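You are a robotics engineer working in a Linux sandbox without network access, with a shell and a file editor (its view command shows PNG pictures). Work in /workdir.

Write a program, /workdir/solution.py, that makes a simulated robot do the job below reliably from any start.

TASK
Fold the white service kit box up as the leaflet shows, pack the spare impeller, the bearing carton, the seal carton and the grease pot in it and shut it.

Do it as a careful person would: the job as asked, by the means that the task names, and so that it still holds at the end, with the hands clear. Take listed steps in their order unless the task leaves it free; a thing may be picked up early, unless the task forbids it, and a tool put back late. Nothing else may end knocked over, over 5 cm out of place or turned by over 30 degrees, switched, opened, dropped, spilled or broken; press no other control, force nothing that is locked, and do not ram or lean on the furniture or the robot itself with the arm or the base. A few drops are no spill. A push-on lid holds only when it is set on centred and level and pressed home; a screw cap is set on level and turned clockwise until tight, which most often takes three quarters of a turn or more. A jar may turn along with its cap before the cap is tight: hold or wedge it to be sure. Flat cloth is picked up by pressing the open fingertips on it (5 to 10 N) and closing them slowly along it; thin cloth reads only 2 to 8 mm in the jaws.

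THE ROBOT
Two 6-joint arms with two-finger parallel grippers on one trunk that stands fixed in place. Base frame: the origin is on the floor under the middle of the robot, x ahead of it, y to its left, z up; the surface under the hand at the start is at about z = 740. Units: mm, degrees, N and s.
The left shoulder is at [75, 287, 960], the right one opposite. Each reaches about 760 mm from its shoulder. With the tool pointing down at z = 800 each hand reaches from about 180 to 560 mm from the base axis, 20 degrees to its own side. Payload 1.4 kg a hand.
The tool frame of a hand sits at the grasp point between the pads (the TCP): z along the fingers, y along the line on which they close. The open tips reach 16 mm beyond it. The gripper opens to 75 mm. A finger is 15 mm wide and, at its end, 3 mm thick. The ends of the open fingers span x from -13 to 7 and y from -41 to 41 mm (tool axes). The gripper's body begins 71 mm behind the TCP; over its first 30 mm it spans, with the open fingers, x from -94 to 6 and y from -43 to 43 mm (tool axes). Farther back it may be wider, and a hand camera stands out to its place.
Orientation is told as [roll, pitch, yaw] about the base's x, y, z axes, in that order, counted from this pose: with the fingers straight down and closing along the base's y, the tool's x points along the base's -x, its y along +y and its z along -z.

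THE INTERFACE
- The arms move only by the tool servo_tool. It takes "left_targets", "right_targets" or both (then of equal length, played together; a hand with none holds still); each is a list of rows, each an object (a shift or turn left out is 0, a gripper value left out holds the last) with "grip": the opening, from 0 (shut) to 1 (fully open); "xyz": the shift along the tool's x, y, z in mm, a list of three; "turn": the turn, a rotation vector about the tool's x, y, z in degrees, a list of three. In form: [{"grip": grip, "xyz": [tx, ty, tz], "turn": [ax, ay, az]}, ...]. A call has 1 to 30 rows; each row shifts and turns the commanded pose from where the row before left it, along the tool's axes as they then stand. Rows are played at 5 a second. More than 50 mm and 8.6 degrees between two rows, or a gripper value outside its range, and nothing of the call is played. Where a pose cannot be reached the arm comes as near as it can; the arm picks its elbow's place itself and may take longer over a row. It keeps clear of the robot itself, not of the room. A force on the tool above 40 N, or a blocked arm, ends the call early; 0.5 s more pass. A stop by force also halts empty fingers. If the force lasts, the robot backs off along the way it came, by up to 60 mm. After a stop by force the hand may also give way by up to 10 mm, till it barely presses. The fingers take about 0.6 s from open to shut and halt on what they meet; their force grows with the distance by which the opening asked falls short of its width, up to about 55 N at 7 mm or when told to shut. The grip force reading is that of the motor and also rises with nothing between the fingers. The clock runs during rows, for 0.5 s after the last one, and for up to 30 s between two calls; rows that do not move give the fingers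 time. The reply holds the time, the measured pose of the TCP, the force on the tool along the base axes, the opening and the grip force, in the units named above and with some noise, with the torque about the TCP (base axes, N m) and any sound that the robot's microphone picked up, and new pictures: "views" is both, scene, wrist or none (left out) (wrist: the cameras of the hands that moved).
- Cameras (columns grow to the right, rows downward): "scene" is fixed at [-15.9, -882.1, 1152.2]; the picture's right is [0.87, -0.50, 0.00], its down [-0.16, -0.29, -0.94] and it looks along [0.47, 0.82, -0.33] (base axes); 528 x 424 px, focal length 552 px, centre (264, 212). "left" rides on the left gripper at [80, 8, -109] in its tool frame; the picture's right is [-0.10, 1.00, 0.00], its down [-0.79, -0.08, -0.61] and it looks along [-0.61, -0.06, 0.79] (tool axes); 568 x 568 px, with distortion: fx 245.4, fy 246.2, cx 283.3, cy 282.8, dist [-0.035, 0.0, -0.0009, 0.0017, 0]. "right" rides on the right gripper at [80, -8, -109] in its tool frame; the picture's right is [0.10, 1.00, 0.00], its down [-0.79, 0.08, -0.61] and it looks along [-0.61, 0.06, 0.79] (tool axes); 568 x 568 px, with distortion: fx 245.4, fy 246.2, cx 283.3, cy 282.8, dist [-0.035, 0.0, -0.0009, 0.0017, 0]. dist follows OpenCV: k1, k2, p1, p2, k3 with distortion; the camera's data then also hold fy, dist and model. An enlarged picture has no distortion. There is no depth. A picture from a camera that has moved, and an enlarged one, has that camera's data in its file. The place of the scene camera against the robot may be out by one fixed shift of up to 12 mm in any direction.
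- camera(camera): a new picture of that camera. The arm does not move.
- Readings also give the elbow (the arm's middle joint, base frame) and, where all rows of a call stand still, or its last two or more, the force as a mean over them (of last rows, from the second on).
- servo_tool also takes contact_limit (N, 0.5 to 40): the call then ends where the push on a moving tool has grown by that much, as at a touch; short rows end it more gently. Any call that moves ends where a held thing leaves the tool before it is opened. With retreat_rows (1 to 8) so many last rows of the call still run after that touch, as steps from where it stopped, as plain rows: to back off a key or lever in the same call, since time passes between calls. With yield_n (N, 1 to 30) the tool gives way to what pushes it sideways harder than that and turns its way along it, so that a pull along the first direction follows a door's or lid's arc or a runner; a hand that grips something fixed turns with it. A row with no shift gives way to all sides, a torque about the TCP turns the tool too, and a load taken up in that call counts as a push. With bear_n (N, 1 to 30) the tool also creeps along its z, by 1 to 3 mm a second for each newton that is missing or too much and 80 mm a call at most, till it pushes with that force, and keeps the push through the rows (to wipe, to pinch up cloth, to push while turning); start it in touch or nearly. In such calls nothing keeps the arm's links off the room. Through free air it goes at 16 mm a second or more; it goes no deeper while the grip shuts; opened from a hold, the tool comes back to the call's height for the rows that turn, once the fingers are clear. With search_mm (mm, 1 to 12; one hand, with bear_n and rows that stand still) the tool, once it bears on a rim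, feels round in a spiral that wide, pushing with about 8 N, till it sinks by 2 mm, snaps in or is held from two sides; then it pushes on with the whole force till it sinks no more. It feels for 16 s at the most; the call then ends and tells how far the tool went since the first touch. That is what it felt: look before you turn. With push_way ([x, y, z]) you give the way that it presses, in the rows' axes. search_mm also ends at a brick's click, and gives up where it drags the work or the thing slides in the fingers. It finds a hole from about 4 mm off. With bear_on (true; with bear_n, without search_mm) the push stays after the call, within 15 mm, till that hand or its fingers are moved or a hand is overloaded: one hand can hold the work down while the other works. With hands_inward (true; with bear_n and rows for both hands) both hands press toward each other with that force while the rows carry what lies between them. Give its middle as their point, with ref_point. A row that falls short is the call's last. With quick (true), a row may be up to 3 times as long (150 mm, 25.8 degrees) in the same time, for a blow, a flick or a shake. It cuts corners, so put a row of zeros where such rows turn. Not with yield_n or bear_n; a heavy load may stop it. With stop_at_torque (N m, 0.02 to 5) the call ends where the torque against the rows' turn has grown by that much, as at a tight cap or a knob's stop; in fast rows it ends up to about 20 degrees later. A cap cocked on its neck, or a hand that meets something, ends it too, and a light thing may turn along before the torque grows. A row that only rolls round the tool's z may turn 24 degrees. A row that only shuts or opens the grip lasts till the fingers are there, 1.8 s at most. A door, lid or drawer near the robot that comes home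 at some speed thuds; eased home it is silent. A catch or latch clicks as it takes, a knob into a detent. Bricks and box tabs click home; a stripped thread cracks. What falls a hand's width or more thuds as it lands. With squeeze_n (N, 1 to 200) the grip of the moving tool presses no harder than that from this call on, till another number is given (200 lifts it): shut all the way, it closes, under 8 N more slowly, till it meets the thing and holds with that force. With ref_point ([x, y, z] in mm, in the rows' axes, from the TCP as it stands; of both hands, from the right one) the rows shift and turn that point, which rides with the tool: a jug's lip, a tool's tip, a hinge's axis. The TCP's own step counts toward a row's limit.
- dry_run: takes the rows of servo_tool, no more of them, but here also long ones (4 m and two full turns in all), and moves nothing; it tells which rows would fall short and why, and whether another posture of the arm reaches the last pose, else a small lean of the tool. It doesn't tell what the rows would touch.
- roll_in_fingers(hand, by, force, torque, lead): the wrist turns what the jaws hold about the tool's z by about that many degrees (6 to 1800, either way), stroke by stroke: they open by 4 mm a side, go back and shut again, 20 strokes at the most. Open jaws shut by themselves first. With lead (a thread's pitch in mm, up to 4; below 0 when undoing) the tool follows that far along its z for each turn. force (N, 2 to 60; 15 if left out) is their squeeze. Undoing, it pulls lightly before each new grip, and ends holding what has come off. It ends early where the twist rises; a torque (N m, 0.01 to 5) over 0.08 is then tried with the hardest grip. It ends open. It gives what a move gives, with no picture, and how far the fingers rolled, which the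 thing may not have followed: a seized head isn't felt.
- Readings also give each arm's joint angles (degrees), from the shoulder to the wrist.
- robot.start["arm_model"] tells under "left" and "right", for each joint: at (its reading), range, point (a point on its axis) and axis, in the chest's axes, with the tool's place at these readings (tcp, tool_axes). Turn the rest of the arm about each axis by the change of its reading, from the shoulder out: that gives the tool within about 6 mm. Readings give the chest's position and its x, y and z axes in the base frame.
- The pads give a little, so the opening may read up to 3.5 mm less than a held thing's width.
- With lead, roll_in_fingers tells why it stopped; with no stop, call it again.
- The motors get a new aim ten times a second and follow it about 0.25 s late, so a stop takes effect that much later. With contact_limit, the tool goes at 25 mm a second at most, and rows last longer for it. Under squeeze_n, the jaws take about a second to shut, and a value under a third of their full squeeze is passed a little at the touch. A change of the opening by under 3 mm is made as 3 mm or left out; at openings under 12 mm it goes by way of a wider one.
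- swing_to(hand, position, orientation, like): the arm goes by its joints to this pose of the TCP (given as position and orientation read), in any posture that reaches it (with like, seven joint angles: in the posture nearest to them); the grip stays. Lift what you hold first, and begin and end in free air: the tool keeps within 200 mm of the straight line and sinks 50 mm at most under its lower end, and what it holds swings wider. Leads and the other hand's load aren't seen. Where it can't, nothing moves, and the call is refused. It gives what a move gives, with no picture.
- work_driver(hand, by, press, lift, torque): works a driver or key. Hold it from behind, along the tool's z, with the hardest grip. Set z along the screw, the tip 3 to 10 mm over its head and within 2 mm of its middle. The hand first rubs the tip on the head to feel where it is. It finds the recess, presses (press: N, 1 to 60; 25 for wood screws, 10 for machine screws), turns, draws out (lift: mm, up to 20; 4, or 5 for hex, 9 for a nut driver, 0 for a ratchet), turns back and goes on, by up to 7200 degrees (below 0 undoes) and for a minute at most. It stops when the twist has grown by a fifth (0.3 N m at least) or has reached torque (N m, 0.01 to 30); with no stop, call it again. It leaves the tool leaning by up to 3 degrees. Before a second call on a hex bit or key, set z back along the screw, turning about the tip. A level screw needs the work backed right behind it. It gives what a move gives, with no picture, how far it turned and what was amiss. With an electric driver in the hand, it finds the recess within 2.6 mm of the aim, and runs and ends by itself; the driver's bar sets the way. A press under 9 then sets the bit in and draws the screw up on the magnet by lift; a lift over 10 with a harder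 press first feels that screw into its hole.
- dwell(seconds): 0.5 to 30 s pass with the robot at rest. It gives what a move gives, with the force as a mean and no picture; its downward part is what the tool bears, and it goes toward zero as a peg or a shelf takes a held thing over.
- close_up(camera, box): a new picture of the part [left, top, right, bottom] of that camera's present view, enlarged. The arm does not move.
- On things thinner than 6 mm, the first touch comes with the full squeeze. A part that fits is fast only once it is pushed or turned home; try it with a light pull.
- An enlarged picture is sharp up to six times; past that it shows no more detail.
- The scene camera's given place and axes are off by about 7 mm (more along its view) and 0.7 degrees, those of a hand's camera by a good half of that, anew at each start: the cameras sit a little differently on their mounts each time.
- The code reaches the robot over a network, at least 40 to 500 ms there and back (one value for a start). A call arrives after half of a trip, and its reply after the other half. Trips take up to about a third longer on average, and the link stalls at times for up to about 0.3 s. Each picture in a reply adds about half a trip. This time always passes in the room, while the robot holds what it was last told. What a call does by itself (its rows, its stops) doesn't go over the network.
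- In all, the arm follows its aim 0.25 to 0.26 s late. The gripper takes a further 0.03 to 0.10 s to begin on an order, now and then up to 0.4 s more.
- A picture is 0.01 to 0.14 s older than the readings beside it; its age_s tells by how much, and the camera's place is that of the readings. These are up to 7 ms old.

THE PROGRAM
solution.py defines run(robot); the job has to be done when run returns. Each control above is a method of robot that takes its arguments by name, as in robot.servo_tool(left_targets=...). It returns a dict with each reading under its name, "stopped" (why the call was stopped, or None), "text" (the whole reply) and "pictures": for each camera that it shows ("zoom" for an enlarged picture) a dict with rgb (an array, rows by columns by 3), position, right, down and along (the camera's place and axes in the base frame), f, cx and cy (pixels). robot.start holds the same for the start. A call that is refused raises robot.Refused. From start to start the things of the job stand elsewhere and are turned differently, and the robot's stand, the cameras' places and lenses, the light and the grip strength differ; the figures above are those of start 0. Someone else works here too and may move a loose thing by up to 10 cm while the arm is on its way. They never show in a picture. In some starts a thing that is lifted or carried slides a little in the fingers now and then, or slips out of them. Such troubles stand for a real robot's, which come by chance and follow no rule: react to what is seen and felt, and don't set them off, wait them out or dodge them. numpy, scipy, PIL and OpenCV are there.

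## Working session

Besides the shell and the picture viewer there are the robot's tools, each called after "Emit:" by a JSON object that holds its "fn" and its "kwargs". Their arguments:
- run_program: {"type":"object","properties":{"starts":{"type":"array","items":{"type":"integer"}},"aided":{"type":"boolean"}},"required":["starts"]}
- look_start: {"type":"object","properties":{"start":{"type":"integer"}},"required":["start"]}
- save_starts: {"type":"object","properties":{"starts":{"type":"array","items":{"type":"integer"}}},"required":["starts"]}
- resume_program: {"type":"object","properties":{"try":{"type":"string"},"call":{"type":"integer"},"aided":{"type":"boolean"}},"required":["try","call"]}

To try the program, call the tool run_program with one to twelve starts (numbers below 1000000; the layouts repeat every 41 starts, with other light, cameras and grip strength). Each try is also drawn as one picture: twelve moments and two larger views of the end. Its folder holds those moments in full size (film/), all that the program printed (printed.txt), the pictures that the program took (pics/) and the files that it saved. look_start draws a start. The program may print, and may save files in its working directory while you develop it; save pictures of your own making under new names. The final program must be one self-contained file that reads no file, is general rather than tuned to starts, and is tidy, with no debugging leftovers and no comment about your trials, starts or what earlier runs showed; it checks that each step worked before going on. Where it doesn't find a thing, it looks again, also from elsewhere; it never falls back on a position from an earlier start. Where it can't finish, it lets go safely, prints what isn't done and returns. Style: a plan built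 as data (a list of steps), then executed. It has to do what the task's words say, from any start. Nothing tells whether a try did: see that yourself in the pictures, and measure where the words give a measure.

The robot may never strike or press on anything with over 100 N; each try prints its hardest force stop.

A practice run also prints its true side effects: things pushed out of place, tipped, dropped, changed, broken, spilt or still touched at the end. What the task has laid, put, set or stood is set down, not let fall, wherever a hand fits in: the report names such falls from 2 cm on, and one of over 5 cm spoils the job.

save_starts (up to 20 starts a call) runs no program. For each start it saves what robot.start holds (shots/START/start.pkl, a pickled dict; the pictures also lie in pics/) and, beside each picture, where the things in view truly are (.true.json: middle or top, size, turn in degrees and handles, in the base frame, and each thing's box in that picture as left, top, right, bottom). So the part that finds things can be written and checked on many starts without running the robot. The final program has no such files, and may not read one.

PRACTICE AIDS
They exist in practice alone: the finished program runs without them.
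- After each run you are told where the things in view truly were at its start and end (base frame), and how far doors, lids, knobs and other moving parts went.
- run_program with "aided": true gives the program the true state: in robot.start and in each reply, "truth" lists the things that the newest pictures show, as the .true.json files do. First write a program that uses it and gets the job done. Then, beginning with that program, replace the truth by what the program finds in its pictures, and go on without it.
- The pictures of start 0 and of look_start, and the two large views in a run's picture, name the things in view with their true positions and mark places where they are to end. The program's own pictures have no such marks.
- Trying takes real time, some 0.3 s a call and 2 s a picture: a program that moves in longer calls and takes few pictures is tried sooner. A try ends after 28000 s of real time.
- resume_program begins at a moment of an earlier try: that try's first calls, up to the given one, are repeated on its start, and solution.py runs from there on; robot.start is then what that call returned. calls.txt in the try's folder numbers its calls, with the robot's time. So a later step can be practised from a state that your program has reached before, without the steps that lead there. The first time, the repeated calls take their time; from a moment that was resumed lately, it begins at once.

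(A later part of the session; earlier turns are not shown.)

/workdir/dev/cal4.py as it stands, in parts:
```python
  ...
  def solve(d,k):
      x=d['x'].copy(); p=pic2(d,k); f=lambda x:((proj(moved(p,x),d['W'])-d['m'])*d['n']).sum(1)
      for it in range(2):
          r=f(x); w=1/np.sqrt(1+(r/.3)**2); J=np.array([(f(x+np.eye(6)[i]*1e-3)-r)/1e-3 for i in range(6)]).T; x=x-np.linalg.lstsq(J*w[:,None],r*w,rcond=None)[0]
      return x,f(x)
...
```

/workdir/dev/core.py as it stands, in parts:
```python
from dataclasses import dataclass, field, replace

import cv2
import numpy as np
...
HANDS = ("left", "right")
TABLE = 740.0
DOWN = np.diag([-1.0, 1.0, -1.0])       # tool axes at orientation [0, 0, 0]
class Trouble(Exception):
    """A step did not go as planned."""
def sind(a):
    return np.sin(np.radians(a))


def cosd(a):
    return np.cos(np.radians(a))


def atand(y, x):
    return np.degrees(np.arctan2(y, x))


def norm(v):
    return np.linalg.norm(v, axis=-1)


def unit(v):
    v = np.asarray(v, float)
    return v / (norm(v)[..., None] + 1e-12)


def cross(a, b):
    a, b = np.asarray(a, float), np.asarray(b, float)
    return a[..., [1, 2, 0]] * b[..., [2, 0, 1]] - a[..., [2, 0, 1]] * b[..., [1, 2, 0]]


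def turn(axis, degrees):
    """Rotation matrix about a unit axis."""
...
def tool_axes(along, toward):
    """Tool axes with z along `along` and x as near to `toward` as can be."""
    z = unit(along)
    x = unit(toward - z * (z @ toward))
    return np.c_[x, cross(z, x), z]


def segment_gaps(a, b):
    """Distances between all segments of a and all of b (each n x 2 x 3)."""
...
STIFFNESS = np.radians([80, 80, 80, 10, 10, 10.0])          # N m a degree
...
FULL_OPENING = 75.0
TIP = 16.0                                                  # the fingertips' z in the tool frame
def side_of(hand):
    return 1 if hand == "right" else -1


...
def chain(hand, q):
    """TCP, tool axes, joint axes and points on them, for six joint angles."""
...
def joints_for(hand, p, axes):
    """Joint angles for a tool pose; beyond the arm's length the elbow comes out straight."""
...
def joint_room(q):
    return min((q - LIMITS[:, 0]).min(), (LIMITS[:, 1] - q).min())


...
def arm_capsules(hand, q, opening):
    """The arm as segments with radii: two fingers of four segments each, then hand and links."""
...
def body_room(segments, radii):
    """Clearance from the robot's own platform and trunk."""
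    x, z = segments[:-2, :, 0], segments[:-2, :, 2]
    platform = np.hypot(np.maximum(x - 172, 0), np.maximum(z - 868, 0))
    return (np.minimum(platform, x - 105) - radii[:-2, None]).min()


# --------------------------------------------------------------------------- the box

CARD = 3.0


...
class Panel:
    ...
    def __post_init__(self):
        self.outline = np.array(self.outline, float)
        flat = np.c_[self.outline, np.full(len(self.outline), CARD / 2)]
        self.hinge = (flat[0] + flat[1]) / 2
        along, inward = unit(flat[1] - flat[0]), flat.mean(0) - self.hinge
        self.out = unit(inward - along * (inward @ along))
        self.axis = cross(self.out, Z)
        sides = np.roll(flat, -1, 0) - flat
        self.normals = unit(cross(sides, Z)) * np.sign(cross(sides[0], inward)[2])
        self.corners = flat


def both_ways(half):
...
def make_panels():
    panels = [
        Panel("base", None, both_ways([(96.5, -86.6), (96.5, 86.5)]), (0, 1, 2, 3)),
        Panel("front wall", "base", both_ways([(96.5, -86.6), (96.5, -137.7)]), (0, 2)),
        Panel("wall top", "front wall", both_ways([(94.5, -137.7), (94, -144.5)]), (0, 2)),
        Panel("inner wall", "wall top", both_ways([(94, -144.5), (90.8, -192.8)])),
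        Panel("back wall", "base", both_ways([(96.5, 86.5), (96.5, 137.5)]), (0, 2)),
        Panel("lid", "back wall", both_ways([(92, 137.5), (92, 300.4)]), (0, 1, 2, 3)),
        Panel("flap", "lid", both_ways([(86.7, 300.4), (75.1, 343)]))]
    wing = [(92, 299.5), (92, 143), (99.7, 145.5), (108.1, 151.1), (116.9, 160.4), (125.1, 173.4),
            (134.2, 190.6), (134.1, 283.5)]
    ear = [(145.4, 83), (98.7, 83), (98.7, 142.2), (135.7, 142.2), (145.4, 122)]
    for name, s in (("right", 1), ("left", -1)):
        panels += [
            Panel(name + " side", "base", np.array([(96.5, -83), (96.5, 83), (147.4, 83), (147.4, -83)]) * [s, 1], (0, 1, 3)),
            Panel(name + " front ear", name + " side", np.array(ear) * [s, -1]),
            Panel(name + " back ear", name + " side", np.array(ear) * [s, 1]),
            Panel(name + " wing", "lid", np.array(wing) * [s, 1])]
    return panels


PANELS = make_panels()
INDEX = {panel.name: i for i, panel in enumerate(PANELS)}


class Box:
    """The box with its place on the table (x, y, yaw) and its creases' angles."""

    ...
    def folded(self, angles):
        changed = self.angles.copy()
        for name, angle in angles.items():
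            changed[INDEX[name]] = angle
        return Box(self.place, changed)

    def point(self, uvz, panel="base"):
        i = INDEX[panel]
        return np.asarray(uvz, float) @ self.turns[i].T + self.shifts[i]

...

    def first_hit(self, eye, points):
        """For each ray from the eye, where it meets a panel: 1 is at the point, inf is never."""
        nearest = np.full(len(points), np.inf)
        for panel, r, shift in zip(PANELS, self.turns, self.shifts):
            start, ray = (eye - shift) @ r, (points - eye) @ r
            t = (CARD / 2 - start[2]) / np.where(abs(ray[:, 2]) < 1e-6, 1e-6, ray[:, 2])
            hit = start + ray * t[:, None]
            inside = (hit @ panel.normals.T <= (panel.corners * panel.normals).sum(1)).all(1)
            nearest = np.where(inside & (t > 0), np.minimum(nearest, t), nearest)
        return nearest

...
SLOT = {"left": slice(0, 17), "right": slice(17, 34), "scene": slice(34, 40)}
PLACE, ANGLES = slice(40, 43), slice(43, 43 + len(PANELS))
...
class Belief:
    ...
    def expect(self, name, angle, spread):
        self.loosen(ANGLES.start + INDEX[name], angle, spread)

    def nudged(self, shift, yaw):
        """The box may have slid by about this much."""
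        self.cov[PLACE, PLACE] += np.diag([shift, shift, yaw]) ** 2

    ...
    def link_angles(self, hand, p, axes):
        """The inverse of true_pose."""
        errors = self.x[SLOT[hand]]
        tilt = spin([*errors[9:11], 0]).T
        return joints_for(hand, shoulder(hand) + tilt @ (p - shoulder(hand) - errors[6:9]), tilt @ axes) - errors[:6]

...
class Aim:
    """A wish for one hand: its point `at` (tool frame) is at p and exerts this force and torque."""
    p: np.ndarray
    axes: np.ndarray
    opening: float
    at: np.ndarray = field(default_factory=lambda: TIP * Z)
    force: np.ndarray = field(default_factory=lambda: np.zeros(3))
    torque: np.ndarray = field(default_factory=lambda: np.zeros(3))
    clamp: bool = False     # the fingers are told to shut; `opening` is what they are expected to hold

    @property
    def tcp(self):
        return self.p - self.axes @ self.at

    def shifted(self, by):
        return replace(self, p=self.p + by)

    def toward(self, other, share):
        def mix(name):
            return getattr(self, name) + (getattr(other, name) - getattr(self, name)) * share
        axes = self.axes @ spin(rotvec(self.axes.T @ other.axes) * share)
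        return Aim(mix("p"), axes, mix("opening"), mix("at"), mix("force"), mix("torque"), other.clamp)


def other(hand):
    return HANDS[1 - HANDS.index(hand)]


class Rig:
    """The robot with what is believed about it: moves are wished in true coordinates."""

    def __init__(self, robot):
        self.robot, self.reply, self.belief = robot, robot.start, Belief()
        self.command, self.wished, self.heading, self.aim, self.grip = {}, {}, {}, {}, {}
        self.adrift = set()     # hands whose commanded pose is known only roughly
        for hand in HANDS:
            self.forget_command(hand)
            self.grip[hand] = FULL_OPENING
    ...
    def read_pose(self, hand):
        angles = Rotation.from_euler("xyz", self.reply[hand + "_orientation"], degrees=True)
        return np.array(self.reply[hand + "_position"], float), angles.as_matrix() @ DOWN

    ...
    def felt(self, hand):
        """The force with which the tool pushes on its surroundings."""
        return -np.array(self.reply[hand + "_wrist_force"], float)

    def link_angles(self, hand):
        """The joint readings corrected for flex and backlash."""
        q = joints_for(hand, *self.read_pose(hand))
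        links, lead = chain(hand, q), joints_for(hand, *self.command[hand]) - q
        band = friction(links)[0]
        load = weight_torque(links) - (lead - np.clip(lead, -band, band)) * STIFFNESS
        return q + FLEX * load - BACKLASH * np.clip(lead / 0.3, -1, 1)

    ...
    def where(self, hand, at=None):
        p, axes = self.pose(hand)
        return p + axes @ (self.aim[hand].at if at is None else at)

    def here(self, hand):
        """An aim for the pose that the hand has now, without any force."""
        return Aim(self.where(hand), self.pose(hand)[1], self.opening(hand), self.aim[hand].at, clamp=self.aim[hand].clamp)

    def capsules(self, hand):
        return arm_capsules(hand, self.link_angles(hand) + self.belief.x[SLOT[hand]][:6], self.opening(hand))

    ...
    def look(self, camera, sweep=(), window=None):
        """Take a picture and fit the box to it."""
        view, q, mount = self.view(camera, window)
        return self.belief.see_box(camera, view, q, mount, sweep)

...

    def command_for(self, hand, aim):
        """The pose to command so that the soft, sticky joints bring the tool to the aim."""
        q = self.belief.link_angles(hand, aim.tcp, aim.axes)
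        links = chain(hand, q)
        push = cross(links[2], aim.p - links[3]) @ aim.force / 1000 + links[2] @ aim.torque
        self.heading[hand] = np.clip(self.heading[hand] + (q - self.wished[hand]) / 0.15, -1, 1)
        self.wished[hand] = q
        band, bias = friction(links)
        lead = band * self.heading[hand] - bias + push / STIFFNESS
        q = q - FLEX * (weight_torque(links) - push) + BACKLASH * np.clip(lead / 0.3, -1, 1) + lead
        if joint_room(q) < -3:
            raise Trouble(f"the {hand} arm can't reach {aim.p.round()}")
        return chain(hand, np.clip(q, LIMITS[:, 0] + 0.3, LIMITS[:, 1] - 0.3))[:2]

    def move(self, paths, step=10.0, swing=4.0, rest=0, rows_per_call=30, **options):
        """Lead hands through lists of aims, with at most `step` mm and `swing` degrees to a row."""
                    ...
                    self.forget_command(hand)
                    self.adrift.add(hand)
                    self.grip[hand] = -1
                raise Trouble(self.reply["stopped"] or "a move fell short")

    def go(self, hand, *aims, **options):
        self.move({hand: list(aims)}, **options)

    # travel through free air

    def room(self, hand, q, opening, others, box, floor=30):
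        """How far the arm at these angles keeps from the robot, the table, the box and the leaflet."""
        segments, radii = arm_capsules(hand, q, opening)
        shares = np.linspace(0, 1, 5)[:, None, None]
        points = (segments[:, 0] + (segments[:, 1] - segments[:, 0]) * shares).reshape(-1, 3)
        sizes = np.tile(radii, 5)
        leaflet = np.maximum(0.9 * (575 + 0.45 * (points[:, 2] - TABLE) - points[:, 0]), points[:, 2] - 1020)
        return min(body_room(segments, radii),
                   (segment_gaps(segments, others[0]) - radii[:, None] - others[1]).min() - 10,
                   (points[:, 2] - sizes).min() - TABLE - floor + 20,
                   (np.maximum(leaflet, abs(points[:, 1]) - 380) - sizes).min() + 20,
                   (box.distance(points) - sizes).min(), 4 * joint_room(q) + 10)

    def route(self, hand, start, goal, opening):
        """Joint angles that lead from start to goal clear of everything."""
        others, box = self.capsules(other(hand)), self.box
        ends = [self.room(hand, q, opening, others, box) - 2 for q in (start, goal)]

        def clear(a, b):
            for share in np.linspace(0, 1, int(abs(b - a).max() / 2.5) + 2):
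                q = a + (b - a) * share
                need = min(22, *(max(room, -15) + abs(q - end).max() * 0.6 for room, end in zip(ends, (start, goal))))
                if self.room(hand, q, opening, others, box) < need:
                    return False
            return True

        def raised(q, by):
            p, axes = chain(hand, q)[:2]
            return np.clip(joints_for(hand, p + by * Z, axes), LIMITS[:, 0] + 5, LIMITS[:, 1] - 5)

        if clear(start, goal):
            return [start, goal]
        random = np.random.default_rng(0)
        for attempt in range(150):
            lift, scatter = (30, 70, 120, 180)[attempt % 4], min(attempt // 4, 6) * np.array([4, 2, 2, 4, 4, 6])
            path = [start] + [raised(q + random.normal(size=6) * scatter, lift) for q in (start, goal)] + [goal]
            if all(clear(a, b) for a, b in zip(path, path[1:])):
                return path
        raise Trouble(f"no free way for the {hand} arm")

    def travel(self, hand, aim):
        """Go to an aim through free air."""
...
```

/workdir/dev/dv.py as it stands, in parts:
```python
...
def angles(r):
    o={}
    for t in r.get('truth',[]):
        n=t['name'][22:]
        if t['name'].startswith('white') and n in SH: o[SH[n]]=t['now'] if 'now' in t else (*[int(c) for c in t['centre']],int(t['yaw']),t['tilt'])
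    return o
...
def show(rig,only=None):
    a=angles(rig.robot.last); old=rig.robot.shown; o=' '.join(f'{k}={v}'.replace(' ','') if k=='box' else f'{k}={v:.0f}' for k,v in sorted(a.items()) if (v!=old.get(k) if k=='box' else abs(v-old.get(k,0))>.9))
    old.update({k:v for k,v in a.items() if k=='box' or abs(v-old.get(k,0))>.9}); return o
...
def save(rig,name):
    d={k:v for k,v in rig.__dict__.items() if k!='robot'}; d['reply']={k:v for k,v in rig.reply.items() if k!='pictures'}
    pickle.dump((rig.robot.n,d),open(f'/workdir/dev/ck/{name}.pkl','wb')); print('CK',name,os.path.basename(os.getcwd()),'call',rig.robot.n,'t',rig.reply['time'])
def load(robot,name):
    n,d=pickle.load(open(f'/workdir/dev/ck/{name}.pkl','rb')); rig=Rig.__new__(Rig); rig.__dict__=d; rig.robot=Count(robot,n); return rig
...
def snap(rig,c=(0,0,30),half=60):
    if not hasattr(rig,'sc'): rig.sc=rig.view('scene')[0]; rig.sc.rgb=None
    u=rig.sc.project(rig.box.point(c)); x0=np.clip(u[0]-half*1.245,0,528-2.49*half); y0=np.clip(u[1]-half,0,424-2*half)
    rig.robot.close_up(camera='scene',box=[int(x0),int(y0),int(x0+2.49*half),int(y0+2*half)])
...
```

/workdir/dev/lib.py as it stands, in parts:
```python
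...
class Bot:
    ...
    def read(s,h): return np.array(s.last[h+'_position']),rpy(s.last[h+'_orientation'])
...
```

Emit:
{"fn": "resume_program", "kwargs": {"try": "021_start0", "call": 48, "aided": true}}

```text
start 0: the program crashed; ended at 148 s after 44 calls; force stops 0; side effects: sk box back is still touched; picture: runs/024_start0/film.png
truly, at the start (base frame, mm): white service kit box middle [428.0, 18.0, 741.0], turned -175.0 degrees; spare impeller middle [639.0, 179.0, 749.0], turned 109.0 degrees; white service kit box inside top [428.0, 16.0, 743.0], turned -175.0 degrees; bearing carton middle [424.0, 270.0, 748.0], turned -92.0 degrees; seal carton middle [508.0, -498.0, 749.0], turned -111.0 degrees; grease pot middle [302.0, -366.0, 749.0], turned -155.0 degrees; white service kit box right lid wing middle [334.0, -213.0, 741.0], turned to 0.0 degrees (shut 90.0, open 0.0); white service kit box lid middle [446.0, -201.0, 741.0], turned to 0.0 degrees (shut 90.0, open 0.0); white service kit box lid flap middle [454.0, -303.0, 741.0], turned to 0.0 degrees (shut 90.0, open 0.0); white service kit box right back ear middle [315.0, -104.0, 741.0], turned to 0.0 degrees (shut 90.0, open 0.0); white service kit box right front ear middle [297.0, 120.0, 741.0], turned to -0.0 degrees (shut 90.0, open 0.0); white service kit box back wall middle [437.0, -94.0, 741.0], turned to -0.0 degrees (shut 90.0, open 0.0); white service kit box right side middle [306.0, 8.0, 741.0], turned to 0.0 degrees (shut 90.0, open 0.0); white service kit box left lid wing middle [557.0, -195.0, 741.0], turned to 0.0 degrees (shut 90.0, open 0.0); white service kit box front wall middle [419.0, 130.0, 741.0], turned to -0.0 degrees (shut 90.0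, open 0.0); white service kit box wall top middle [416.0, 158.0, 741.0], turned to -0.0 degrees (shut 90.0, open 0.0)
truly, at the end (base frame, mm): white service kit box middle [437.0, 21.0, 741.0], turned -177.0 degrees; spare impeller middle [639.0, 179.0, 749.0], turned 109.0 degrees; white service kit box inside top [437.0, 19.0, 743.0], turned -177.0 degrees; bearing carton middle [424.0, 270.0, 748.0], turned -92.0 degrees; seal carton middle [508.0, -498.0, 749.0], turned -111.0 degrees; grease pot middle [302.0, -366.0, 749.0], turned -155.0 degrees; white service kit box back wall middle [443.0, -91.0, 741.0], turned to 0.0 degrees (shut 90.0, open 0.0); white service kit box right side middle [341.0, 16.0, 767.0], turned to 92.1 degrees (shut 90.0, open 0.0); white service kit box right front ear middle [318.0, 122.0, 768.0], turned to -36.1 degrees (shut 90.0, open 0.0); white service kit box left back ear middle [565.0, -84.0, 742.0], turned to 1.3 degrees (shut 90.0, open 0.0); white service kit box lid middle [449.0, -198.0, 742.0], turned to 0.3 degrees (shut 90.0, open 0.0); white service kit box left lid wing middle [561.0, -195.0, 742.0], turned to 0.1 degrees (shut 90.0, open 0.0); white service kit box right back ear middle [330.0, -91.0, 768.0], turned to -36.3 degrees (shut 90.0, open 0.0); white service kit box left side middle [559.0, 28.0, 742.0], turned to 0.1 degrees (shut 90.0, open 0.0); white service kit box front wall middle [431.0, 133.0, 742.0], turned to 0.1 degrees (shut 90.0, open 0.0); white service kit box wall top middle [429.0, 162.0, 742.0], turned to -0.0 degrees (shut 90.0, open 0.0)
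truly, parts that move: white service kit box right lid wing turns from 90 (shut) to 0 (open) degrees: 0 at the start, 0 to 0 on the way, 0 at the end; white service kit box lid turns from 90 (shut) to 0 (open) degrees: 0 at the start, -0.2 to 0.3 on the way, 0.3 at the end; white service kit box lid flap turns from 90 (shut) to 0 (open) degrees: 0 at the start, 0 to 0 on the way, 0 at the end; white service kit box right back ear turns from 90 (shut) to 0 (open) degrees: 0 at the start, -62.9 to 0.2 on the way, -36.3 at the end; white service kit box right front ear turns from 90 (shut) to 0 (open) degrees: -0 at the start, -62.6 to -0 on the way, -36.1 at the end; white service kit box back wall turns from 90 (shut) to 0 (open) degrees: -0 at the start, -0 to 2.3 on the way, 0 at the end; white service kit box right side turns from 90 (shut) to 0 (open) degrees: 0 at the start, 0 to 159.8 on the way, 92.1 at the end; white service kit box left lid wing turns from 90 (shut) to 0 (open) degrees: 0 at the start, 0 to 0.1 on the way, 0.1 at the end
53954208318
pick  9 left {'lag': 10}
pick hold ((-30, 110), 270, -0.2, 0.4) right {'lag': -7, 'arm': 5}
hold [-27 107 4] e[ 3 -3 1] F[ -1 -1 -29] w0 RS=33 box=(434,19,741,-176,0)
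t35 2 [143 -53 29] e[2 2 1] F[-3 1 -2] w0 
t42 3 [140 -53 34] e[1 2 1] F[-1 -2 1] w0 RS=40
t50 4 [134 -54 39] e[1 1 1] F[-4 -1 1] w0 RS=49
t58 5 [130 -54 43] e[ 2 1 -1] F[-5 -1 1] w0 RS=55
t66 5 [123 -57 46] e[ 1 -2 -1] F[-3 -3 1] w0 RS=61 box=(436,20,741,-176,0)
t74 5 [115 -57 51] e[-1 -2 1] F[-3 1 1] w0 RS=71 box=(436,21,742,-177,0)
t82 4 [106 -59 44] e[-1 -4 0] F[-5 2 1] w0 BW=2 LBE=2 RS=79 box=(436,21,744,-177,2)
t90 3 [101 -58 47] e[-0 -3 1] F[-5 3 1] w0 RS=84 box=(436,21,745,-177,2)
t100 4 [ 94 -58 47] e[ 1 -3 1] F[-5 4 -1] w0 RS=92
t110 5 [ 87 -57 45] e[ 1 -2 1] F[-5 2 -0] w0 RS=102 box=(437,21,744,-177,1)
t120 4 [ 73 -54 41] e[-3 1 -0] F[-5 2 -1] w0 BW=0 RS=119 box=(437,21,741,-177,0)
t130 4 [ 65 -49 39] e[-6 6 2] F[-5 1 -2] w0 RS=128
t140 5 [ 60 -48 35] e[-5 7 3] F[-4 1 -5] w0 RBE=-2 RFE=-2 RS=136
t150 10 [ 57 -48 32] e[-3 7 6] F[-5 -2 -9] w0 RBE=-7 RFE=-7 RS=140
t160 18 [ 54 -48 29] e[-2 7 10] F[ -7 -4 -17] w0 RBE=-18 RFE=-18 RS=145
t168 25 [ 52 -48 25] e[-2 7 12] F[-10 -8 -27] w0 RBE=-32 RFE=-32 RS=151
t174 25 [ 49 -48 20] e[-4 7 11] F[-10 -9 -27] w0 RBE=-58 RFE=-58 RS=158
ODD 92 None ['left hand out of reach, approached as far as the arm can: row 13 (row 13: the arm would meet the other arm; short by 10.0 mm and 0.0 degrees)']
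Traceback (most recent call last):
  File "solution.py", line 19, in run
    a=rig.here(h); rig.go(h,a,P(120,R),P(80,R),P(80,R).shifted(60*Z),step=15); rep(rig,'off',h); unpress(rig,g); snap(rig,(100,0,20)); save(rig,'side1')
                   ~~~~~~^^^^^^^^^^^^^^^^^^^^^^^^^^^^^^^^^^^^^^^^^^^^^^^^^^^^
  File "/workdir/dev/core.py", line 757, in go
    self.move({hand: list(aims)}, **options)
    ~~~~~~~~~^^^^^^^^^^^^^^^^^^^^^^^^^^^^^^^
  File "/workdir/dev/core.py", line 727, in move
    self.play({hand: path + path[-1:] * rest for hand, path in poses.items()}, rows_per_call, **options)
    ~~~~~~~~~^^^^^^^^^^^^^^^^^^^^^^^^^^^^^^^^^^^^^^^^^^^^^^^^^^^^^^^^^^^^^^^^^^^^^^^^^^^^^^^^^^^^^^^^^^^
  File "/workdir/dev/core.py", line 754, in play
    raise Trouble(self.reply["stopped"] or "a move fell short")
core.Trouble: a move fell short
```

```bash
cd /workdir
python3 - <<'EOF'
import re
p='/workdir/src/p1_geometry.py'; s=open(p).read()
a=s.index("    def first_hit(self")
s=s[:a]+'''    def beyond_rims(self, local):
        """How far points given in each panel's own frame lie outside its outline."""
        return (local @ RIM_NORMALS - RIM_LEVELS[:, None]).max(2)

    def first_hit(self, eye, points):
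        """For each ray from the eye, where it meets a panel: 1 is at the point, inf is never."""
        start, ray = (eye - self.shifts)[:, None] @ self.turns, (points - eye) @ self.turns
        t = (CARD / 2 - start[..., 2]) / np.where(abs(ray[..., 2]) < 1e-6, 1e-6, ray[..., 2])
        return np.where((self.beyond_rims(start + ray * t[..., None]) <= 0) & (t > 0), t, np.inf).min(0)

    def distance(self, points):
        """Distance of each point from the card."""
        local = (points - self.shifts[:, None]) @ self.turns
        return np.hypot(np.maximum(self.beyond_rims(local), 0), local[..., 2] - CARD / 2).min(0) - CARD / 2
'''
s=s.replace('''INDEX = {panel.name: i for i, panel in enumerate(PANELS)}
''','''INDEX = {panel.name: i for i, panel in enumerate(PANELS)}
PANEL = {panel.name: panel for panel in PANELS}
RIM_NORMALS = np.array([np.resize(panel.normals, (8, 3)).T for panel in PANELS])
RIM_LEVELS = np.array([np.resize((panel.corners * panel.normals).sum(1), 8) for panel in PANELS])
''')
s=s.replace('''        self.corners = flat
''','''        self.corners = flat
        self.width = ((flat - self.hinge) @ self.out).max()
''')
s=s.replace("from dataclasses import dataclass, field, replace\n","from dataclasses import dataclass, field, replace\nfrom itertools import product\n")
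open(p,'w').write(s)

p='/workdir/src/p3_motion.py'; s=open(p).read()
s=s.replace('''is what they are expected to hold
''','''is what they are expected to hold
    shape: dict = field(default_factory=dict)       # the creases' angles expected by then
''')
s=s.replace('''    def toward(self, other, share):''','''    def eased(self):
        return replace(self, force=np.zeros(3), torque=np.zeros(3))

    def backed(self, by):
        """The same pose drawn back along the fingers, without force."""
        return self.eased().shifted(-by * self.axes[:, 2])

    def toward(self, other, share):''')
s=s.replace('''    def command_for(self, hand, aim):
        """The pose to command so that the soft, sticky joints bring the tool to the aim."""
        q = self.belief.link_angles(hand, aim.tcp, aim.axes)
        links = chain(hand, q)
        push = cross(links[2], aim.p - links[3]) @ aim.force / 1000 + links[2] @ aim.torque
''','''    def posture(self, hand, aim):
        """The link angles for an aim, their chain, and the joint torques that its push takes."""
        q = self.belief.link_angles(hand, aim.tcp, aim.axes)
        links = chain(hand, q)
        return q, links, cross(links[2], aim.p - links[3]) @ aim.force / 1000 + links[2] @ aim.torque

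    def command_for(self, hand, aim):
        """The pose to command so that the soft, sticky joints bring the tool to the aim."""
        q, links, push = self.posture(hand, aim)
''')
s=s.replace('''    # travel through free air
''','''    def follow(self, hand, aims, limit, settle=2):
        """Go from aim to aim against a springy load, adding up to `limit` N where the tool trails."""
        extra = np.zeros(3)
        for k, aim in enumerate(aims + aims[-1:] * settle):
            miss = aim.p - self.where(hand, aim.at)
            if k >= len(aims) and norm(miss) < 2.5:
                break
            self.go(hand, replace(aim, force=aim.force + extra))
            _, _, joints, at = self.posture(hand, aim)[1]
            levers = cross(joints, aim.p - at)
            give = np.radians(levers.T @ (levers / STIFFNESS[:, None])) / 1000
            extra += 0.7 * np.linalg.solve(give, aim.p - self.where(hand))
            extra *= min(1, limit / (norm(extra) + 1e-6))

    # travel through free air
''')
a=s.index("    def room(self"); b=s.index("    def route(")
s=s[:a]+'''    def room(self, hand, q, opening, others, box):
        """How far the arm at these angles keeps from the robot, the table, the box and the leaflet."""
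        segments, radii = arm_capsules(hand, q, opening)
        points, sizes = beads(segments, radii)
        return min(body_room(segments, radii), arm_room((segments, radii), others) - 10,
                   (points[:, 2] - sizes).min() - TABLE - 10, (leaflet_room(points) - sizes).min() + 20,
                   (box.distance(points) - sizes).min(), 4 * joint_room(q) + 10)

'''+s[b:]
s=s.replace("others, box = self.capsules(other(hand)), self.box","others, box = self.capsules(other(hand)), self.box")
s+='''
    def park(self, hand):
        self.travel(hand, Aim(np.array([290, -400.0 * side_of(hand), 930]), turn(Z, -15 * side_of(hand)) @ DOWN, FULL_OPENING))

    def approach(self, hand, aim, sweep=None):
        """Travel to an aim; the other arm first makes way if it stands in the room needed."""
        sweep = self.sweep(hand, [aim]) if sweep is None else sweep
        if arm_room(sweep, self.capsules(other(hand))) < 35:
            self.park(other(hand))
        try:
            self.travel(hand, aim)
        except Trouble:
            self.park(other(hand))
            self.travel(hand, aim)

    # choosing among the ways to do a thing

    def sweep(self, hand, aims):
        """The capsules that an arm fills at these aims, both truly and as commanded."""
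        parts = []
        for aim in aims:
            q, _, push = self.posture(hand, aim)
            parts += [arm_capsules(hand, q + lead, aim.opening) for lead in (self.belief.x[SLOT[hand]][:6], push / STIFFNESS)]
        return [np.concatenate(part) for part in zip(*parts)]

    def margins(self, hand, aim, box):
        """By how much an aim keeps from each limit, in about comparable units."""
        q, links, push = self.posture(hand, aim)
        commanded = q + 1.1 * push / STIFFNESS
        margins = {"joints": min(joint_room(q), joint_room(commanded))}
        if margins["joints"] > 0:
            segments, radii = arm_capsules(hand, q + self.belief.x[SLOT[hand]][:6], aim.opening)
            points, sizes = beads(segments, radii)
            shaft = (points - aim.tcp) @ aim.axes[:, 2] < -12
            margins.update(
                lag=(84 - norm(chain(hand, commanded)[0] - links[0])) / 2,
                body=min(body_room(segments, radii), body_room(*arm_capsules(hand, commanded, aim.opening))) / 1.5,
                leaflet=(leaflet_room(points) - sizes).min() / 1.5,
                table=2 * ((points[:, 2] - sizes)[shaft].min() - TABLE),
                card=6 + 2 * (box.distance(points[shaft]) - sizes[shaft]).min())
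        return margins

    def rank(self, path, ways, hands=HANDS, keep=1):
        """The best of the ways to call path(box, *way), as (score, hand, way, aims, margins)."""
        box, shapes, best = self.box, {}, []
        for way in ways:
            aims = path(box, *way)
            for hand in hands:
                least = {}
                for aim in aims:
                    key = tuple(aim.shape.items())
                    if key not in shapes:
                        shapes[key] = box.folded(aim.shape)
                    for name, margin in self.margins(hand, aim, shapes[key]).items():
                        least[name] = min(margin, least.get(name, np.inf))
                    score = soft_min(least.values())
                    if min(least.values()) <= 0 or (len(best) == keep and score <= best[-1][0]):
                        break
                else:
                    best = sorted(best + [(score, hand, way, aims, least)], key=lambda entry: -entry[0])[:keep]
        return best

    def choose(self, path, ways, hands=HANDS):
        """The hand and the way that suit a one-handed move best."""
        best = self.rank(path, ways, hands)
        if not best:
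            raise Trouble("neither arm can do that where the box lies")
        return best[0][1:3]

    def choose_pair(self, path, ways, helping, helps):
        """The best hand and way for a move, and the best way for the other hand to help."""
        ways, helps, pairs = list(ways), list(helps), []
        for hand in HANDS:
            workers = self.rank(path, ways, [hand], keep=10)
            helpers = self.rank(helping, helps, [other(hand)], keep=60) if workers else []
            sweeps = [self.sweep(other(hand), entry[3]) for entry in helpers]
            for score, _, way, aims, _ in workers:
                sweep = self.sweep(hand, aims)
                for helper, helper_sweep in zip(helpers, sweeps):
                    if not pairs or soft_min([score, helper[0]]) > max(pairs)[0]:
                        gap = arm_room(sweep, helper_sweep)
                        if gap > 8:
                            pairs.append((soft_min([score, helper[0], gap / 2]), hand, way, helper[2]))
        if not pairs:
            raise Trouble("the arms can't do that together where the box lies")
        return max(pairs)[1:]
'''
s=s.replace('''class Rig:
''','''def soft_min(margins):
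    return -6 * np.log(np.exp(-np.fromiter(margins, float) / 6).sum())


class Rig:
''')
open(p,'w').write(s)

p='/workdir/src/p1_geometry.py'; s=open(p).read()
s=s.replace('''

# --------------------------------------------------------------------------- the box
''','''

def arm_room(a, b):
    """Clearance between two sets of capsules."""
    return (segment_gaps(a[0], b[0]) - a[1][:, None] - b[1]).min()


def beads(segments, radii):
    """Capsules as rows of balls."""
    shares = np.linspace(0, 1, 5)[:, None, None]
    return (segments[:, 0] + (segments[:, 1] - segments[:, 0]) * shares).reshape(-1, 3), np.tile(radii, 5)


def leaflet_room(points):
    """Distance from the space at the far side of the table in which the leaflet stands."""
    ahead = 0.9 * (575 + 0.45 * (points[:, 2] - TABLE) - points[:, 0])
    return np.maximum(np.maximum(ahead, points[:, 2] - 1020), abs(points[:, 1]) - 380)


# --------------------------------------------------------------------------- the box
''')
open(p,'w').write(s)
EOF
cat > src/p4_folding.py <<'EOF'


# --------------------------------------------------------------------------- folding

CREASE_MOMENT = 1.35e-3     # N m for each mm of a crease's length, once it yields
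CREASE_YIELD, CREASE_SET = 8.0, 0.55


def rest_after(angle):
    """The angle to which a crease springs back from this one."""
    return CREASE_SET * max(angle - CREASE_YIELD, 0)


def crease_moment(name, rest, angle):
    """The moment that holds a crease at an angle, N m."""
    share = np.clip((angle - rest) / (rest / CREASE_SET + CREASE_YIELD - rest), 0, 1)
    return CREASE_MOMENT * norm(PANEL[name].corners[1] - PANEL[name].corners[0]) * share


def crease_frame(box, name, along):
    """A point on a crease, the ways out to the panel when flat, along the crease and up."""
    panel = PANEL[name]
    out, axis, up = (box.way(way, panel.parent) for way in (panel.out, panel.axis, Z))
    return box.point(panel.hinge, panel.parent) + axis * along, out, axis, up


def edge_spots(name):
    """Places along a crease from which the panel's far edge is straight ahead."""
    panel = PANEL[name]
    offsets = panel.corners - panel.hinge
    ends = offsets[offsets @ panel.out > panel.width - 0.5] @ panel.axis
    shares = (0.4, 0.6) if name == "inner wall" else (0.2, 0.5, 0.8)
    return [ends.min() + np.ptp(ends) * share for share in shares]


def rolled(out, up, roll, flip, lean):
    """Tool axes that close across a crease, with the hand's top rolled inward and leaned along it."""
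    y, z = flip * (out * cosd(roll) + up * sind(roll)), out * sind(roll) - up * cosd(roll)
    return np.c_[cross(y, z), y, z] @ turn(Y, lean)


def lowest_x(axes):
    """The x of the fingertips' end that comes lowest."""
    return 0.5 - 5.5 * np.clip(axes[2, 0] * 10, -1, 1)


def pressing(spots, force, shape=None):
    """The path and its variants for shut fingers that press the card down at one of these spots."""
    def path(box, spot, heading, ahead, aside):
        axes = tool_axes(np.array([ahead, aside, -1]), turn(Z, heading) @ X)
        aim = Aim(box.point([*spot, CARD]), axes, 0, np.array([lowest_x(axes), 0, TIP]), -force * Z, shape=shape or {})
        return [aim, aim.eased().shifted(60 * Z)]
    return path, product(spots, range(0, 360, 45), (-0.2, 0.1, 0.4), (-0.6, -0.3, 0, 0.3, 0.6))


class Hold:
    """While it lasts, the helping hand presses the card down, and the working hand is at its first aim."""

    def __init__(self, rig, path, ways, helping, helps):
        self.rig, self.path, self.helping = rig, path, helping
        self.hand, self.way, self.help = rig.choose_pair(path, ways, helping, helps)

    def __enter__(self):
        rig, helper = self.rig, other(self.hand)
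        aims = self.path(rig.box, *self.way)
        rig.approach(self.hand, aims[0])
        rig.look(self.hand)
        press, above = self.helping(rig.box, *self.help)
        rig.travel(helper, above)
        rig.go(helper, press.eased(), press)
        rig.belief.nudged(1.5, 0.4)
        rig.look(self.hand)
        return self.hand, self.path(rig.box, *self.way)

    def __exit__(self, *trouble):
        rig, helper = self.rig, other(self.hand)
        rig.belief.nudged(3, 0.8)
        rig.go(helper, rig.aim[helper].eased(), rig.aim[helper].eased().shifted(70 * Z), step=20)


def observe(rig, hand, angles):
    """Look at creases that should have come to rest at about these angles."""
    for name, angle in angles.items():
        rig.belief.expect(name, angle, 25)
    rig.look(hand, sweep=list(angles))


def lift_edge(rig, name):
    """Start a fold: one fingertip presses inside the crease, the other squeezes the edge, the hand rolls."""
    crease = "wall top" if name == "inner wall" else name
    width = (PANEL[name].hinge - PANEL[crease].hinge) @ PANEL[name].out + PANEL[name].width
    inside = FULL_OPENING - 6 - width

    def straddle(box, along, flip, lean, roll, press=0.0, lift=0.0, clamp=False):
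        hinge, out, _, up = crease_frame(box, crease, along)
        axes, opening = rolled(out, up, roll, flip, lean), FULL_OPENING - (9 + roll / 5) * clamp
        force = lift * (up * cosd(roll) - out * sind(roll))
        tip = np.array([lowest_x(axes), -flip * (opening / 2 + np.clip(1.5 + roll / 3, 0, 3)), TIP])
        return Aim(hinge - out * inside + up * CARD / 2, axes, opening, tip, force - press * up,
                   cross(flip * axes[:, 1] * opening / 1000, force), clamp)

    def path(box, *way):
        return [straddle(box, *way, 34, 22, 5), straddle(box, *way, -3, 20), straddle(box, *way, -3).shifted(30 * Z)]

    hand, way = rig.choose(path, product(edge_spots(name), (1, -1), (-15, 0, 15)))
    rig.approach(hand, path(rig.box, *way)[-1], rig.sweep(hand, path(rig.box, *way)))
    rig.look(hand)
    for roll, back in ((12, 2), (34, 10))[int(rig.box.angle(name) + rig.box.angle(crease) * (name != crease) > 3):]:
        def at(*state, **more):
            return straddle(rig.box, *way, *state, **more)
        rig.go(hand, at(-3).shifted(3 * Z), at(-3, 20))
        rig.go(hand, at(-3, 20, clamp=True), rest=4, squeeze_n=10)
        rig.go(hand, at(0, 22, 3, clamp=True), at(roll, 22, 5, clamp=True), swing=3)
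        rig.go(hand, at(back, 15, clamp=True), at(back, 8), at(back).shifted(4 * Z), rest=1, squeeze_n=200)
    rig.go(hand, at(0).shifted(70 * Z), step=25)
    rig.belief.nudged(5, 1)
    observe(rig, hand, {crease: 22})


def pushing(hinge, out, up, width, angle, roll, flip, lean, moment, depth=12):
    """Shut fingers that touch a panel's outside near its edge and push it round its crease."""
    axes = rolled(out, up, roll, flip, lean)
    radial, onward = out * cosd(angle) + up * sind(angle), up * cosd(angle) - out * sind(angle)
    fingers, across = out * sind(roll) - up * cosd(roll), flip * axes[:, 1]
    edge = hinge + radial * width - onward * CARD / 2
    if angle < 90 + roll:       # the edge lies against the fingers' flank
        p, reach = edge + fingers * depth + across * 4.5, width
    else:
        p, reach = edge - radial * depth * 0.8 - onward * (1 + 3.5 * cosd(angle - 90 - roll)), width - depth * 0.8
    return Aim(p, axes, 0, np.array([lowest_x(axes), 0, TIP]), onward * moment / reach * 1000)


def fold_over(rig, name, angle, spots):
    """Push a lifted panel over to an angle while the other hand holds its parent down."""
    def path(box, along, flip, lean, roll):
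        hinge, out, _, up = crease_frame(box, name, along)
        rest = box.angle(name)

        def at(a):
            aim = pushing(hinge, out, up, PANEL[name].width, a, roll * min(a / 90, 1), flip, lean, crease_moment(name, rest, a))
            return replace(aim, shape={name: a})
        beside = at(rest).shifted(9 * out)
        pushes = [at(a) for a in np.linspace(rest + 6, angle, 7)]
        back = [at(a) for a in np.linspace(angle, rest_after(angle), 4)[1:]]
        away = back[-1].eased().shifted(8 * out)
        return [beside.shifted(50 * Z), beside, *pushes, *[aim.eased() for aim in back], away.shifted(70 * Z)]

    ways = product(edge_spots(name), (1, -1), (-25, 0, 25, 45), (0, 20))
    with Hold(rig, path, ways, *pressing(spots, 20)) as (hand, aims):
        rig.go(hand, *aims[:2])
        rig.follow(hand, aims[2:-4], limit=3)
        rig.go(hand, *aims[-4:], step=15)
    observe(rig, hand, {name: rest_after(angle)})


def twist_ear(rig, name, spots):
    """Pinch an ear from above and turn it round its crease while the other hand holds the base."""
    ear, side, last = PANEL[name], PANEL[name].parent, 150

    def path(box, flip, upright, lean):
        rest = box.angle(name)

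        def at(a, opening=CARD, slope=upright):
            shape = {side: slope, name: a}
            bent = box.folded(shape)
            out, top = bent.way(ear.out, name), bent.way(PANEL[side].out, name)
            pinch = bent.point(ear.hinge + ear.out * (30 if flip < 0 else 36) + PANEL[side].out * 2, name)
            axes = tool_axes(-top * cosd(lean) + out * sind(lean), flip * out)
            torque = bent.way(ear.axis, name) * crease_moment(name, rest, a)
            return Aim(pinch, axes, opening, torque=torque, clamp=opening == CARD, shape=shape)
        first, final = at(rest, 50), at(rest_after(last), 40, box.angle(side))
        return [replace(first.backed(55), shape={}), replace(first, shape={}), *[at(a) for a in np.linspace(rest, last, 6)],
                at(rest_after(last), slope=box.angle(side)).eased(), final.eased(), final.backed(70)]

    ways = product((1, -1), (65, 75, 85), (-15, 0, 15))
    with Hold(rig, path, ways, *pressing(spots, 12)) as (hand, aims):
        rig.go(hand, *aims[:2])
        rig.go(hand, aims[2], rest=3, squeeze_n=30)
        rig.go(hand, *aims[3:-3], swing=7, rest=1)
        rig.go(hand, *aims[-3:], swing=8, step=15, squeeze_n=200)
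    observe(rig, hand, {name: rest_after(last), side: rig.box.angle(side)})
EOF
cat dev/build.py; python3 dev/build.py
cat > dev/off.py <<'EOF'
"""offline rig for feasibility scans"""
import sys; sys.path.insert(0,'/workdir/dev')
from core import *
import core,pickle,time
np.set_printoptions(precision=1,suppress=True,linewidth=170)
class Done(Exception): pass
class FakeRobot:
    start=pickle.load(open('/workdir/shots/0/start.pkl','rb'))
class OffRig(Rig):
    def choose(s,path,ways,hands=HANDS):
        b=s.rank(path,ways,hands); raise Done((b[0][0],b[0][1],b[0][2],b[0][4]) if b else None)
    def choose_pair(s,path,ways,helping,helps):
        try: h,w,hp=Rig.choose_pair(s,path,ways,helping,helps)
        except Trouble: raise Done(None)
        a=s.rank(path,[w],[h])[0]; b=s.rank(helping,[hp],[other(h)])[0]; gap=arm_room(s.sweep(h,a[3]),s.sweep(other(h),b[3]))
        raise Done((soft_min([a[0],b[0],gap/2]),h,(w,hp),{**a[4],**{'H'+k:v for k,v in b[4].items()},'gap':gap/2}))
def probe(place,angles,f,*args):
    rig=OffRig(FakeRobot); rig.belief.x[PLACE]=place
    for k,v in angles.items(): rig.belief.expect(k,v,1)
    try: f(rig,*args)
    except Done as d: return d.args[0]
def brief(r):
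    if r is None: return 'X'
    k=min(r[3],key=r[3].get); return f'{r[1][0]}{r[3][k]:.0f}{k[:3]}'
EOF
cat > dev/s2.py <<'EOF'
from off import *
from multiprocessing import Pool
BASE=[(u,v) for u in (-35,0,35) for v in (-55,55)]
LID=[(u,v) for u in (-30,30) for v in (170,200)]
S2={'right side':68,'left side':68}
jobs=[({},lift_edge,n) for n in ('right side','left side','inner wall','right wing','left wing','flap')]
jobs+=[({n:23},fold_over,n,134,BASE) for n in ('right side','left side')]
jobs+=[({**S2,n:23},fold_over,n,178,LID) for n in ('right wing','left wing','flap')]
jobs+=[(S2,twist_ear,f'{s} {e} ear',[(0,v) for v in (-120,-50,50,120)]) for s in ('right','left') for e in ('front','back')]
def row(p):
    t=time.time(); return f'{p} '+' '.join(brief(probe(p,*j)) for j in jobs)+f' {time.time()-t:.0f}s'
if __name__=='__main__':
    for r in Pool(2).imap(row,[(x,y,a) for a in (180,165) for x in (380,410) for y in (30,80)]): print(r)
EOF
cd dev && OMP_NUM_THREADS=1 python3 s2.py
```

```text
import glob,sys
def source(): return ''.join(open(f).read() for f in sorted(glob.glob('/workdir/src/p*.py')))
if __name__=='__main__':
    open('/workdir/dev/core.py','w').write(source())
(380, 30, 180) l2bod X l12lag r5lag X r18lag r2bod r10Hla X X X l10joi X l1joi X 16s
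(380, 80, 180) l3lag X l15lag r8bod X r15lag r2bod l1Hla X X X l12car X l7joi X 16s
(410, 30, 180) l8lag X l11lag r9lag X r16lag r10Hla l0lea X X X l10joi X X X 17s
(410, 80, 180) l9lag X l13lag r9lag X r14lag r12gap X X X X l12car l6bod X X 16s
(380, 30, 165) r5bod X l12lag X r9lag r14lag l7Hla r12Hla X X X l12car X X r9joi 13s
(380, 80, 165) l5lag X l14lag X r10lag r12lag l5Hla r13Hla X X r2Hla l12car X X r3joi 17s
(410, 30, 165) r7lag X l10lag r4lag r5lag r14lag r9gap r10Hla X X X l13car X X X 14s
(410, 80, 165) l8lag X l12lag r5bod r6lag r12lag r10gap r13Hla X X r2Hla l13car X X X 13s
```

```bash
cd /workdir/dev && cat >> off.py <<'EOF'
def diag(place,angles,f,*args):
    """best way with negative margins allowed, and where it is worst"""
    class D(OffRig):
        def one(s,path,ways,hands):
            out=[]
            for hand in hands:
                best=None
                for w in ways:
                    aims=path(s.box,*w); ms=[s.margins(hand,a,s.box.folded(a.shape)) for a in aims]
                    least={}
                    for i,m in enumerate(ms):
                        for k,v in m.items():
                            if v<least.get(k,(99,))[0]: least[k]=(round(v),i)
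                    sc=soft_min(v[0] for v in least.values())
                    if best is None or sc>best[0]: best=(round(sc),hand[0],tuple(round(c) if np.isscalar(c) and abs(c)>=1 else c for c in w),{k:v for k,v in least.items() if v[0]<10})
                out.append(best)
            return out
        def choose(s,path,ways,hands=HANDS): raise Done(s.one(path,list(ways),hands))
        def choose_pair(s,path,ways,helping,helps): raise Done(s.one(path,list(ways),HANDS)+['H']+s.one(helping,list(helps)[::3],HANDS))
    rig=D(FakeRobot); rig.belief.x[PLACE]=place
    for k,v in angles.items(): rig.belief.expect(k,v,1)
    try: f(rig,*args)
    except Done as d: print(args[0] if args else f.__name__,*d.args[0])
EOF
cat > s3.py <<'EOF'
from s2 import *
for i in (1,4,7,8,9,10,11,12,13,14): diag((400,70,175),*jobs[i])
EOF
OMP_NUM_THREADS=1 python3 s3.py
```

```text
left side (-12, 'l', (50, -1, -15), {'joints': (-12, 2)}) (-4, 'r', (50, 1, 15), {'joints': (-4, 2)})
left wing (-12, 'l', (-12, 1, 0), {'joints': (-12, 2)}) (-2, 'r', (16, -1, 15), {'lag': (-2, 0)})
left side (2, 'l', (np.float64(0.0), 1, -25, 20), {'leaflet': (5, 1)}) (-2, 'r', (50, -1, -25, 20), {'joints': (-1, 0)}) H (14, 'l', ((35, -55), 90, -0.2, -0.6), {}) (7, 'r', ((35, 55), 135, 0.1, -0.3), {'lag': (9, 0)})
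right wing (9, 'l', (12, -1, -25, 20), {}) (9, 'r', (12, 1, 0, 20), {}) H (-3, 'l', ((30, 200), 0, 0.1, -0.3), {'joints': (-3, 0)}) (21, 'r', ((30, 200), 135, 0.1, -0.3), {})
left wing (-7, 'l', (-12, -1, 45, 20), {'joints': (-7, 9)}) (10, 'r', (-12, -1, 0, 20), {}) H (-3, 'l', ((30, 200), 0, 0.1, -0.3), {'joints': (-3, 0)}) (21, 'r', ((30, 200), 135, 0.1, -0.3), {})
flap (-12, 'l', (-45, 1, 45, 20), {'joints': (-12, 2)}) (21, 'r', (-45, -1, -25, 20), {}) H (-3, 'l', ((30, 200), 0, 0.1, -0.3), {'joints': (-3, 0)}) (21, 'r', ((30, 200), 135, 0.1, -0.3), {})
right front ear (11, 'l', (-1, 85, -15), {}) (-12, 'r', (-1, 85, 15), {'joints': (-10, 7), 'body': (-4, 8)}) H (24, 'l', ((0, -120), 90, -0.2, -0.6), {}) (22, 'r', ((0, 120), 270, -0.2, 0.3), {})
right back ear (9, 'l', (-1, 75, -15), {}) (-18, 'r', (-1, 85, -15), {'joints': (-18, 1)}) H (24, 'l', ((0, -120), 90, -0.2, -0.6), {}) (22, 'r', ((0, 120), 270, -0.2, 0.3), {})
left front ear (-12, 'l', (1, 85, -15), {'joints': (-12, 10)}) (-15, 'r', (1, 65, 0), {'joints': (-15, 0)}) H (24, 'l', ((0, -120), 90, -0.2, -0.6), {}) (22, 'r', ((0, 120), 270, -0.2, 0.3), {})
left back ear (-13, 'l', (1, 85, -15), {'joints': (-13, 0)}) (-12, 'r', (1, 75, -15), {'joints': (-12, 10)}) H (24, 'l', ((0, -120), 90, -0.2, -0.6), {}) (22, 'r', ((0, 120), 270, -0.2, 0.3), {})
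```

```bash
cd /workdir/dev && cat > s3.py <<'EOF'
from s2 import *
B=Box((400,70,175),np.zeros(15))
hinge,out,ax,up=crease_frame(B,'left side',-50); print(hinge,out,ax,edge_spots('left side'))
for flip in (1,-1):
  for lean in (-30,-15,0,15,30):
    R=rolled(out,up,-3,flip,lean); tcp=hinge+out*20-R[:,2]*16+Z*30
    print(flip,lean,joints_for('left',tcp,R).round(),joints_for('right',tcp-ax*-100,R).round())
EOF
OMP_NUM_THREADS=1 python3 s3.py
```

```text
[500.5 111.4 741.5] [ 1.  -0.1  0. ] [-0.1 -1.   0. ] [np.float64(-49.79999999999804), np.float64(0.0), np.float64(49.799999999998064)]
1 -30 [ 16.  59.  60.  57.  60. -77.] [ 38.  84.  14. 105. 110. 136.]
1 -15 [ 22.  63.  51.  64.  75. -73.] [ 34.  83.  14.  95. 100. 130.]
1 0 [ 27.  74.  32.  78.  89. -68.] [ 30.  82.  14.  86.  88. 125.]
1 15 [ 31.  85.  14.  91. 102. -63.] [ 26.  63.  58.  54.  76. 122.]
1 30 [ 35.  88.  14.  97. 114. -57.] [ 22.  58.  74.  36.  62. 121.]
-1 -30 [ 28.  83.  14.  98. 116. 115.] [ 29.  64.  52.  48.  64. -51.]
-1 -15 [ 23.  69.  39.  79. 103. 108.] [ 33.  82.  14.  77.  76. -50.]
-1 0 [ 17.  62.  54.  67.  89. 102.] [ 37.  83.  14.  85.  88. -48.]
-1 15 [12. 60. 62. 59. 75. 97.] [ 40.  85.  14.  94.  98. -44.]
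-1 30 [ 7. 62. 65. 54. 60. 93.] [ 43.  89.  14. 102. 108. -39.]
```

```bash
cd /workdir && cat >> src/p4_folding.py <<'EOF'


def drag(rig, goal, spots, force=12):
    """Slide the box over the table, pressing it down with both hands."""
    start = rig.box.place
    change = np.array(goal) - start
    change[2] = (change[2] + 180) % 360 - 180
    count = int(max(norm(change[:2]) / 20, abs(change[2]) / 5)) + 1

    def path(box, spot, heading, ahead, aside, count=1):
        axes = tool_axes(np.array([ahead, aside, -1]), turn(Z, heading) @ X)
        points = [Box(start + change * share, box.angles).point([*spot, CARD]) for share in np.linspace(0, 1, count + 1)]
        pull = unit(points[1] - points[0]) * 0.42 * force
        aims = [Aim(p, axes, 0, np.array([lowest_x(axes), 0, TIP]), pull - force * Z) for p in points]
        return [aims[0].eased().shifted(40 * Z), *aims, aims[-1].eased().shifted(40 * Z)]

    ways = [list(product(part, range(0, 360, 90), (-0.2, 0.1, 0.4, 0.7), (-0.4, 0, 0.4))) for part in spots]
    hand, *chosen = rig.choose_pair(path, ways[0], path, ways[1])
    paths = {h: path(rig.box, *way, count) for h, way in zip((hand, other(hand)), chosen)}
    rig.approach(hand, paths[hand][0])
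    rig.travel(other(hand), paths[other(hand)][0])
    rig.move({h: [aims[1].eased(), replace(aims[1], force=-force * Z), *aims[1:-1]] for h, aims in paths.items()}, step=8, rest=2)
    spots = [rig.where(h) for h in paths]
    rig.move({h: [rig.here(h), rig.here(h).shifted(60 * Z)] for h in paths}, step=20)
    before = [aims[1].p for aims in paths.values()]
    turned = atand(*(spots[1] - spots[0])[1::-1]) - atand(*(before[1] - before[0])[1::-1])
    middle = np.mean(spots, 0) + turn(Z, turned) @ (rig.box.origin - np.mean(before, 0))
    rig.belief.x[PLACE] = *middle[:2], start[2] + (turned + 180) % 360 - 180
    rig.belief.nudged(4 + 0.15 * norm(change[:2]), 2 + 0.15 * abs(change[2]))
    for h in paths:
        rig.look(h)
EOF
python3 dev/build.py; cat > dev/e14.py <<'EOF'
import sys; sys.path.insert(0,'/workdir/dev')
from dv import *
def run(robot):
    rig=load(robot,'cal0')
    for h in HANDS: rig.aim[h].shape={}
    snap(rig)
    for goal in ((400,30,165),(385,50,170)):
        drag(rig,goal,[[(u,v) for u in (-50,0,50) for v in (-120,-50)],[(u,v) for u in (-50,0,50) for v in (160,220)]])
        snap(rig); print(rig.box.place,show(rig))
    save(rig,'drag0')
    rig.park('right')
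    for h,tilt in (('left',[.3,-.45,-1]),('left',[.25,-.1,-1])):
        a=Aim(rig.box.point([-40,-20,3]),tool_axes(np.array(tilt),-X),0); rig.travel(h,a.shifted(30*Z)); rig.go(h,a)
        for F in range(10,36,3):
            try: rig.go(h,replace(a,force=-F*Z),rest=8)
            except Trouble: break
            last=(F,norm(rig.command[h][0]-rig.read_pose(h)[0]),joints_for(h,*rig.command[h])-joints_for(h,*rig.read_pose(h)),rig.felt(h))
        print('last ok',*last,'then',F)
        rig.go(h,rig.here(h).shifted(50*Z))
EOF
cp dev/e14.py solution.py
```

```text
(no output)
```

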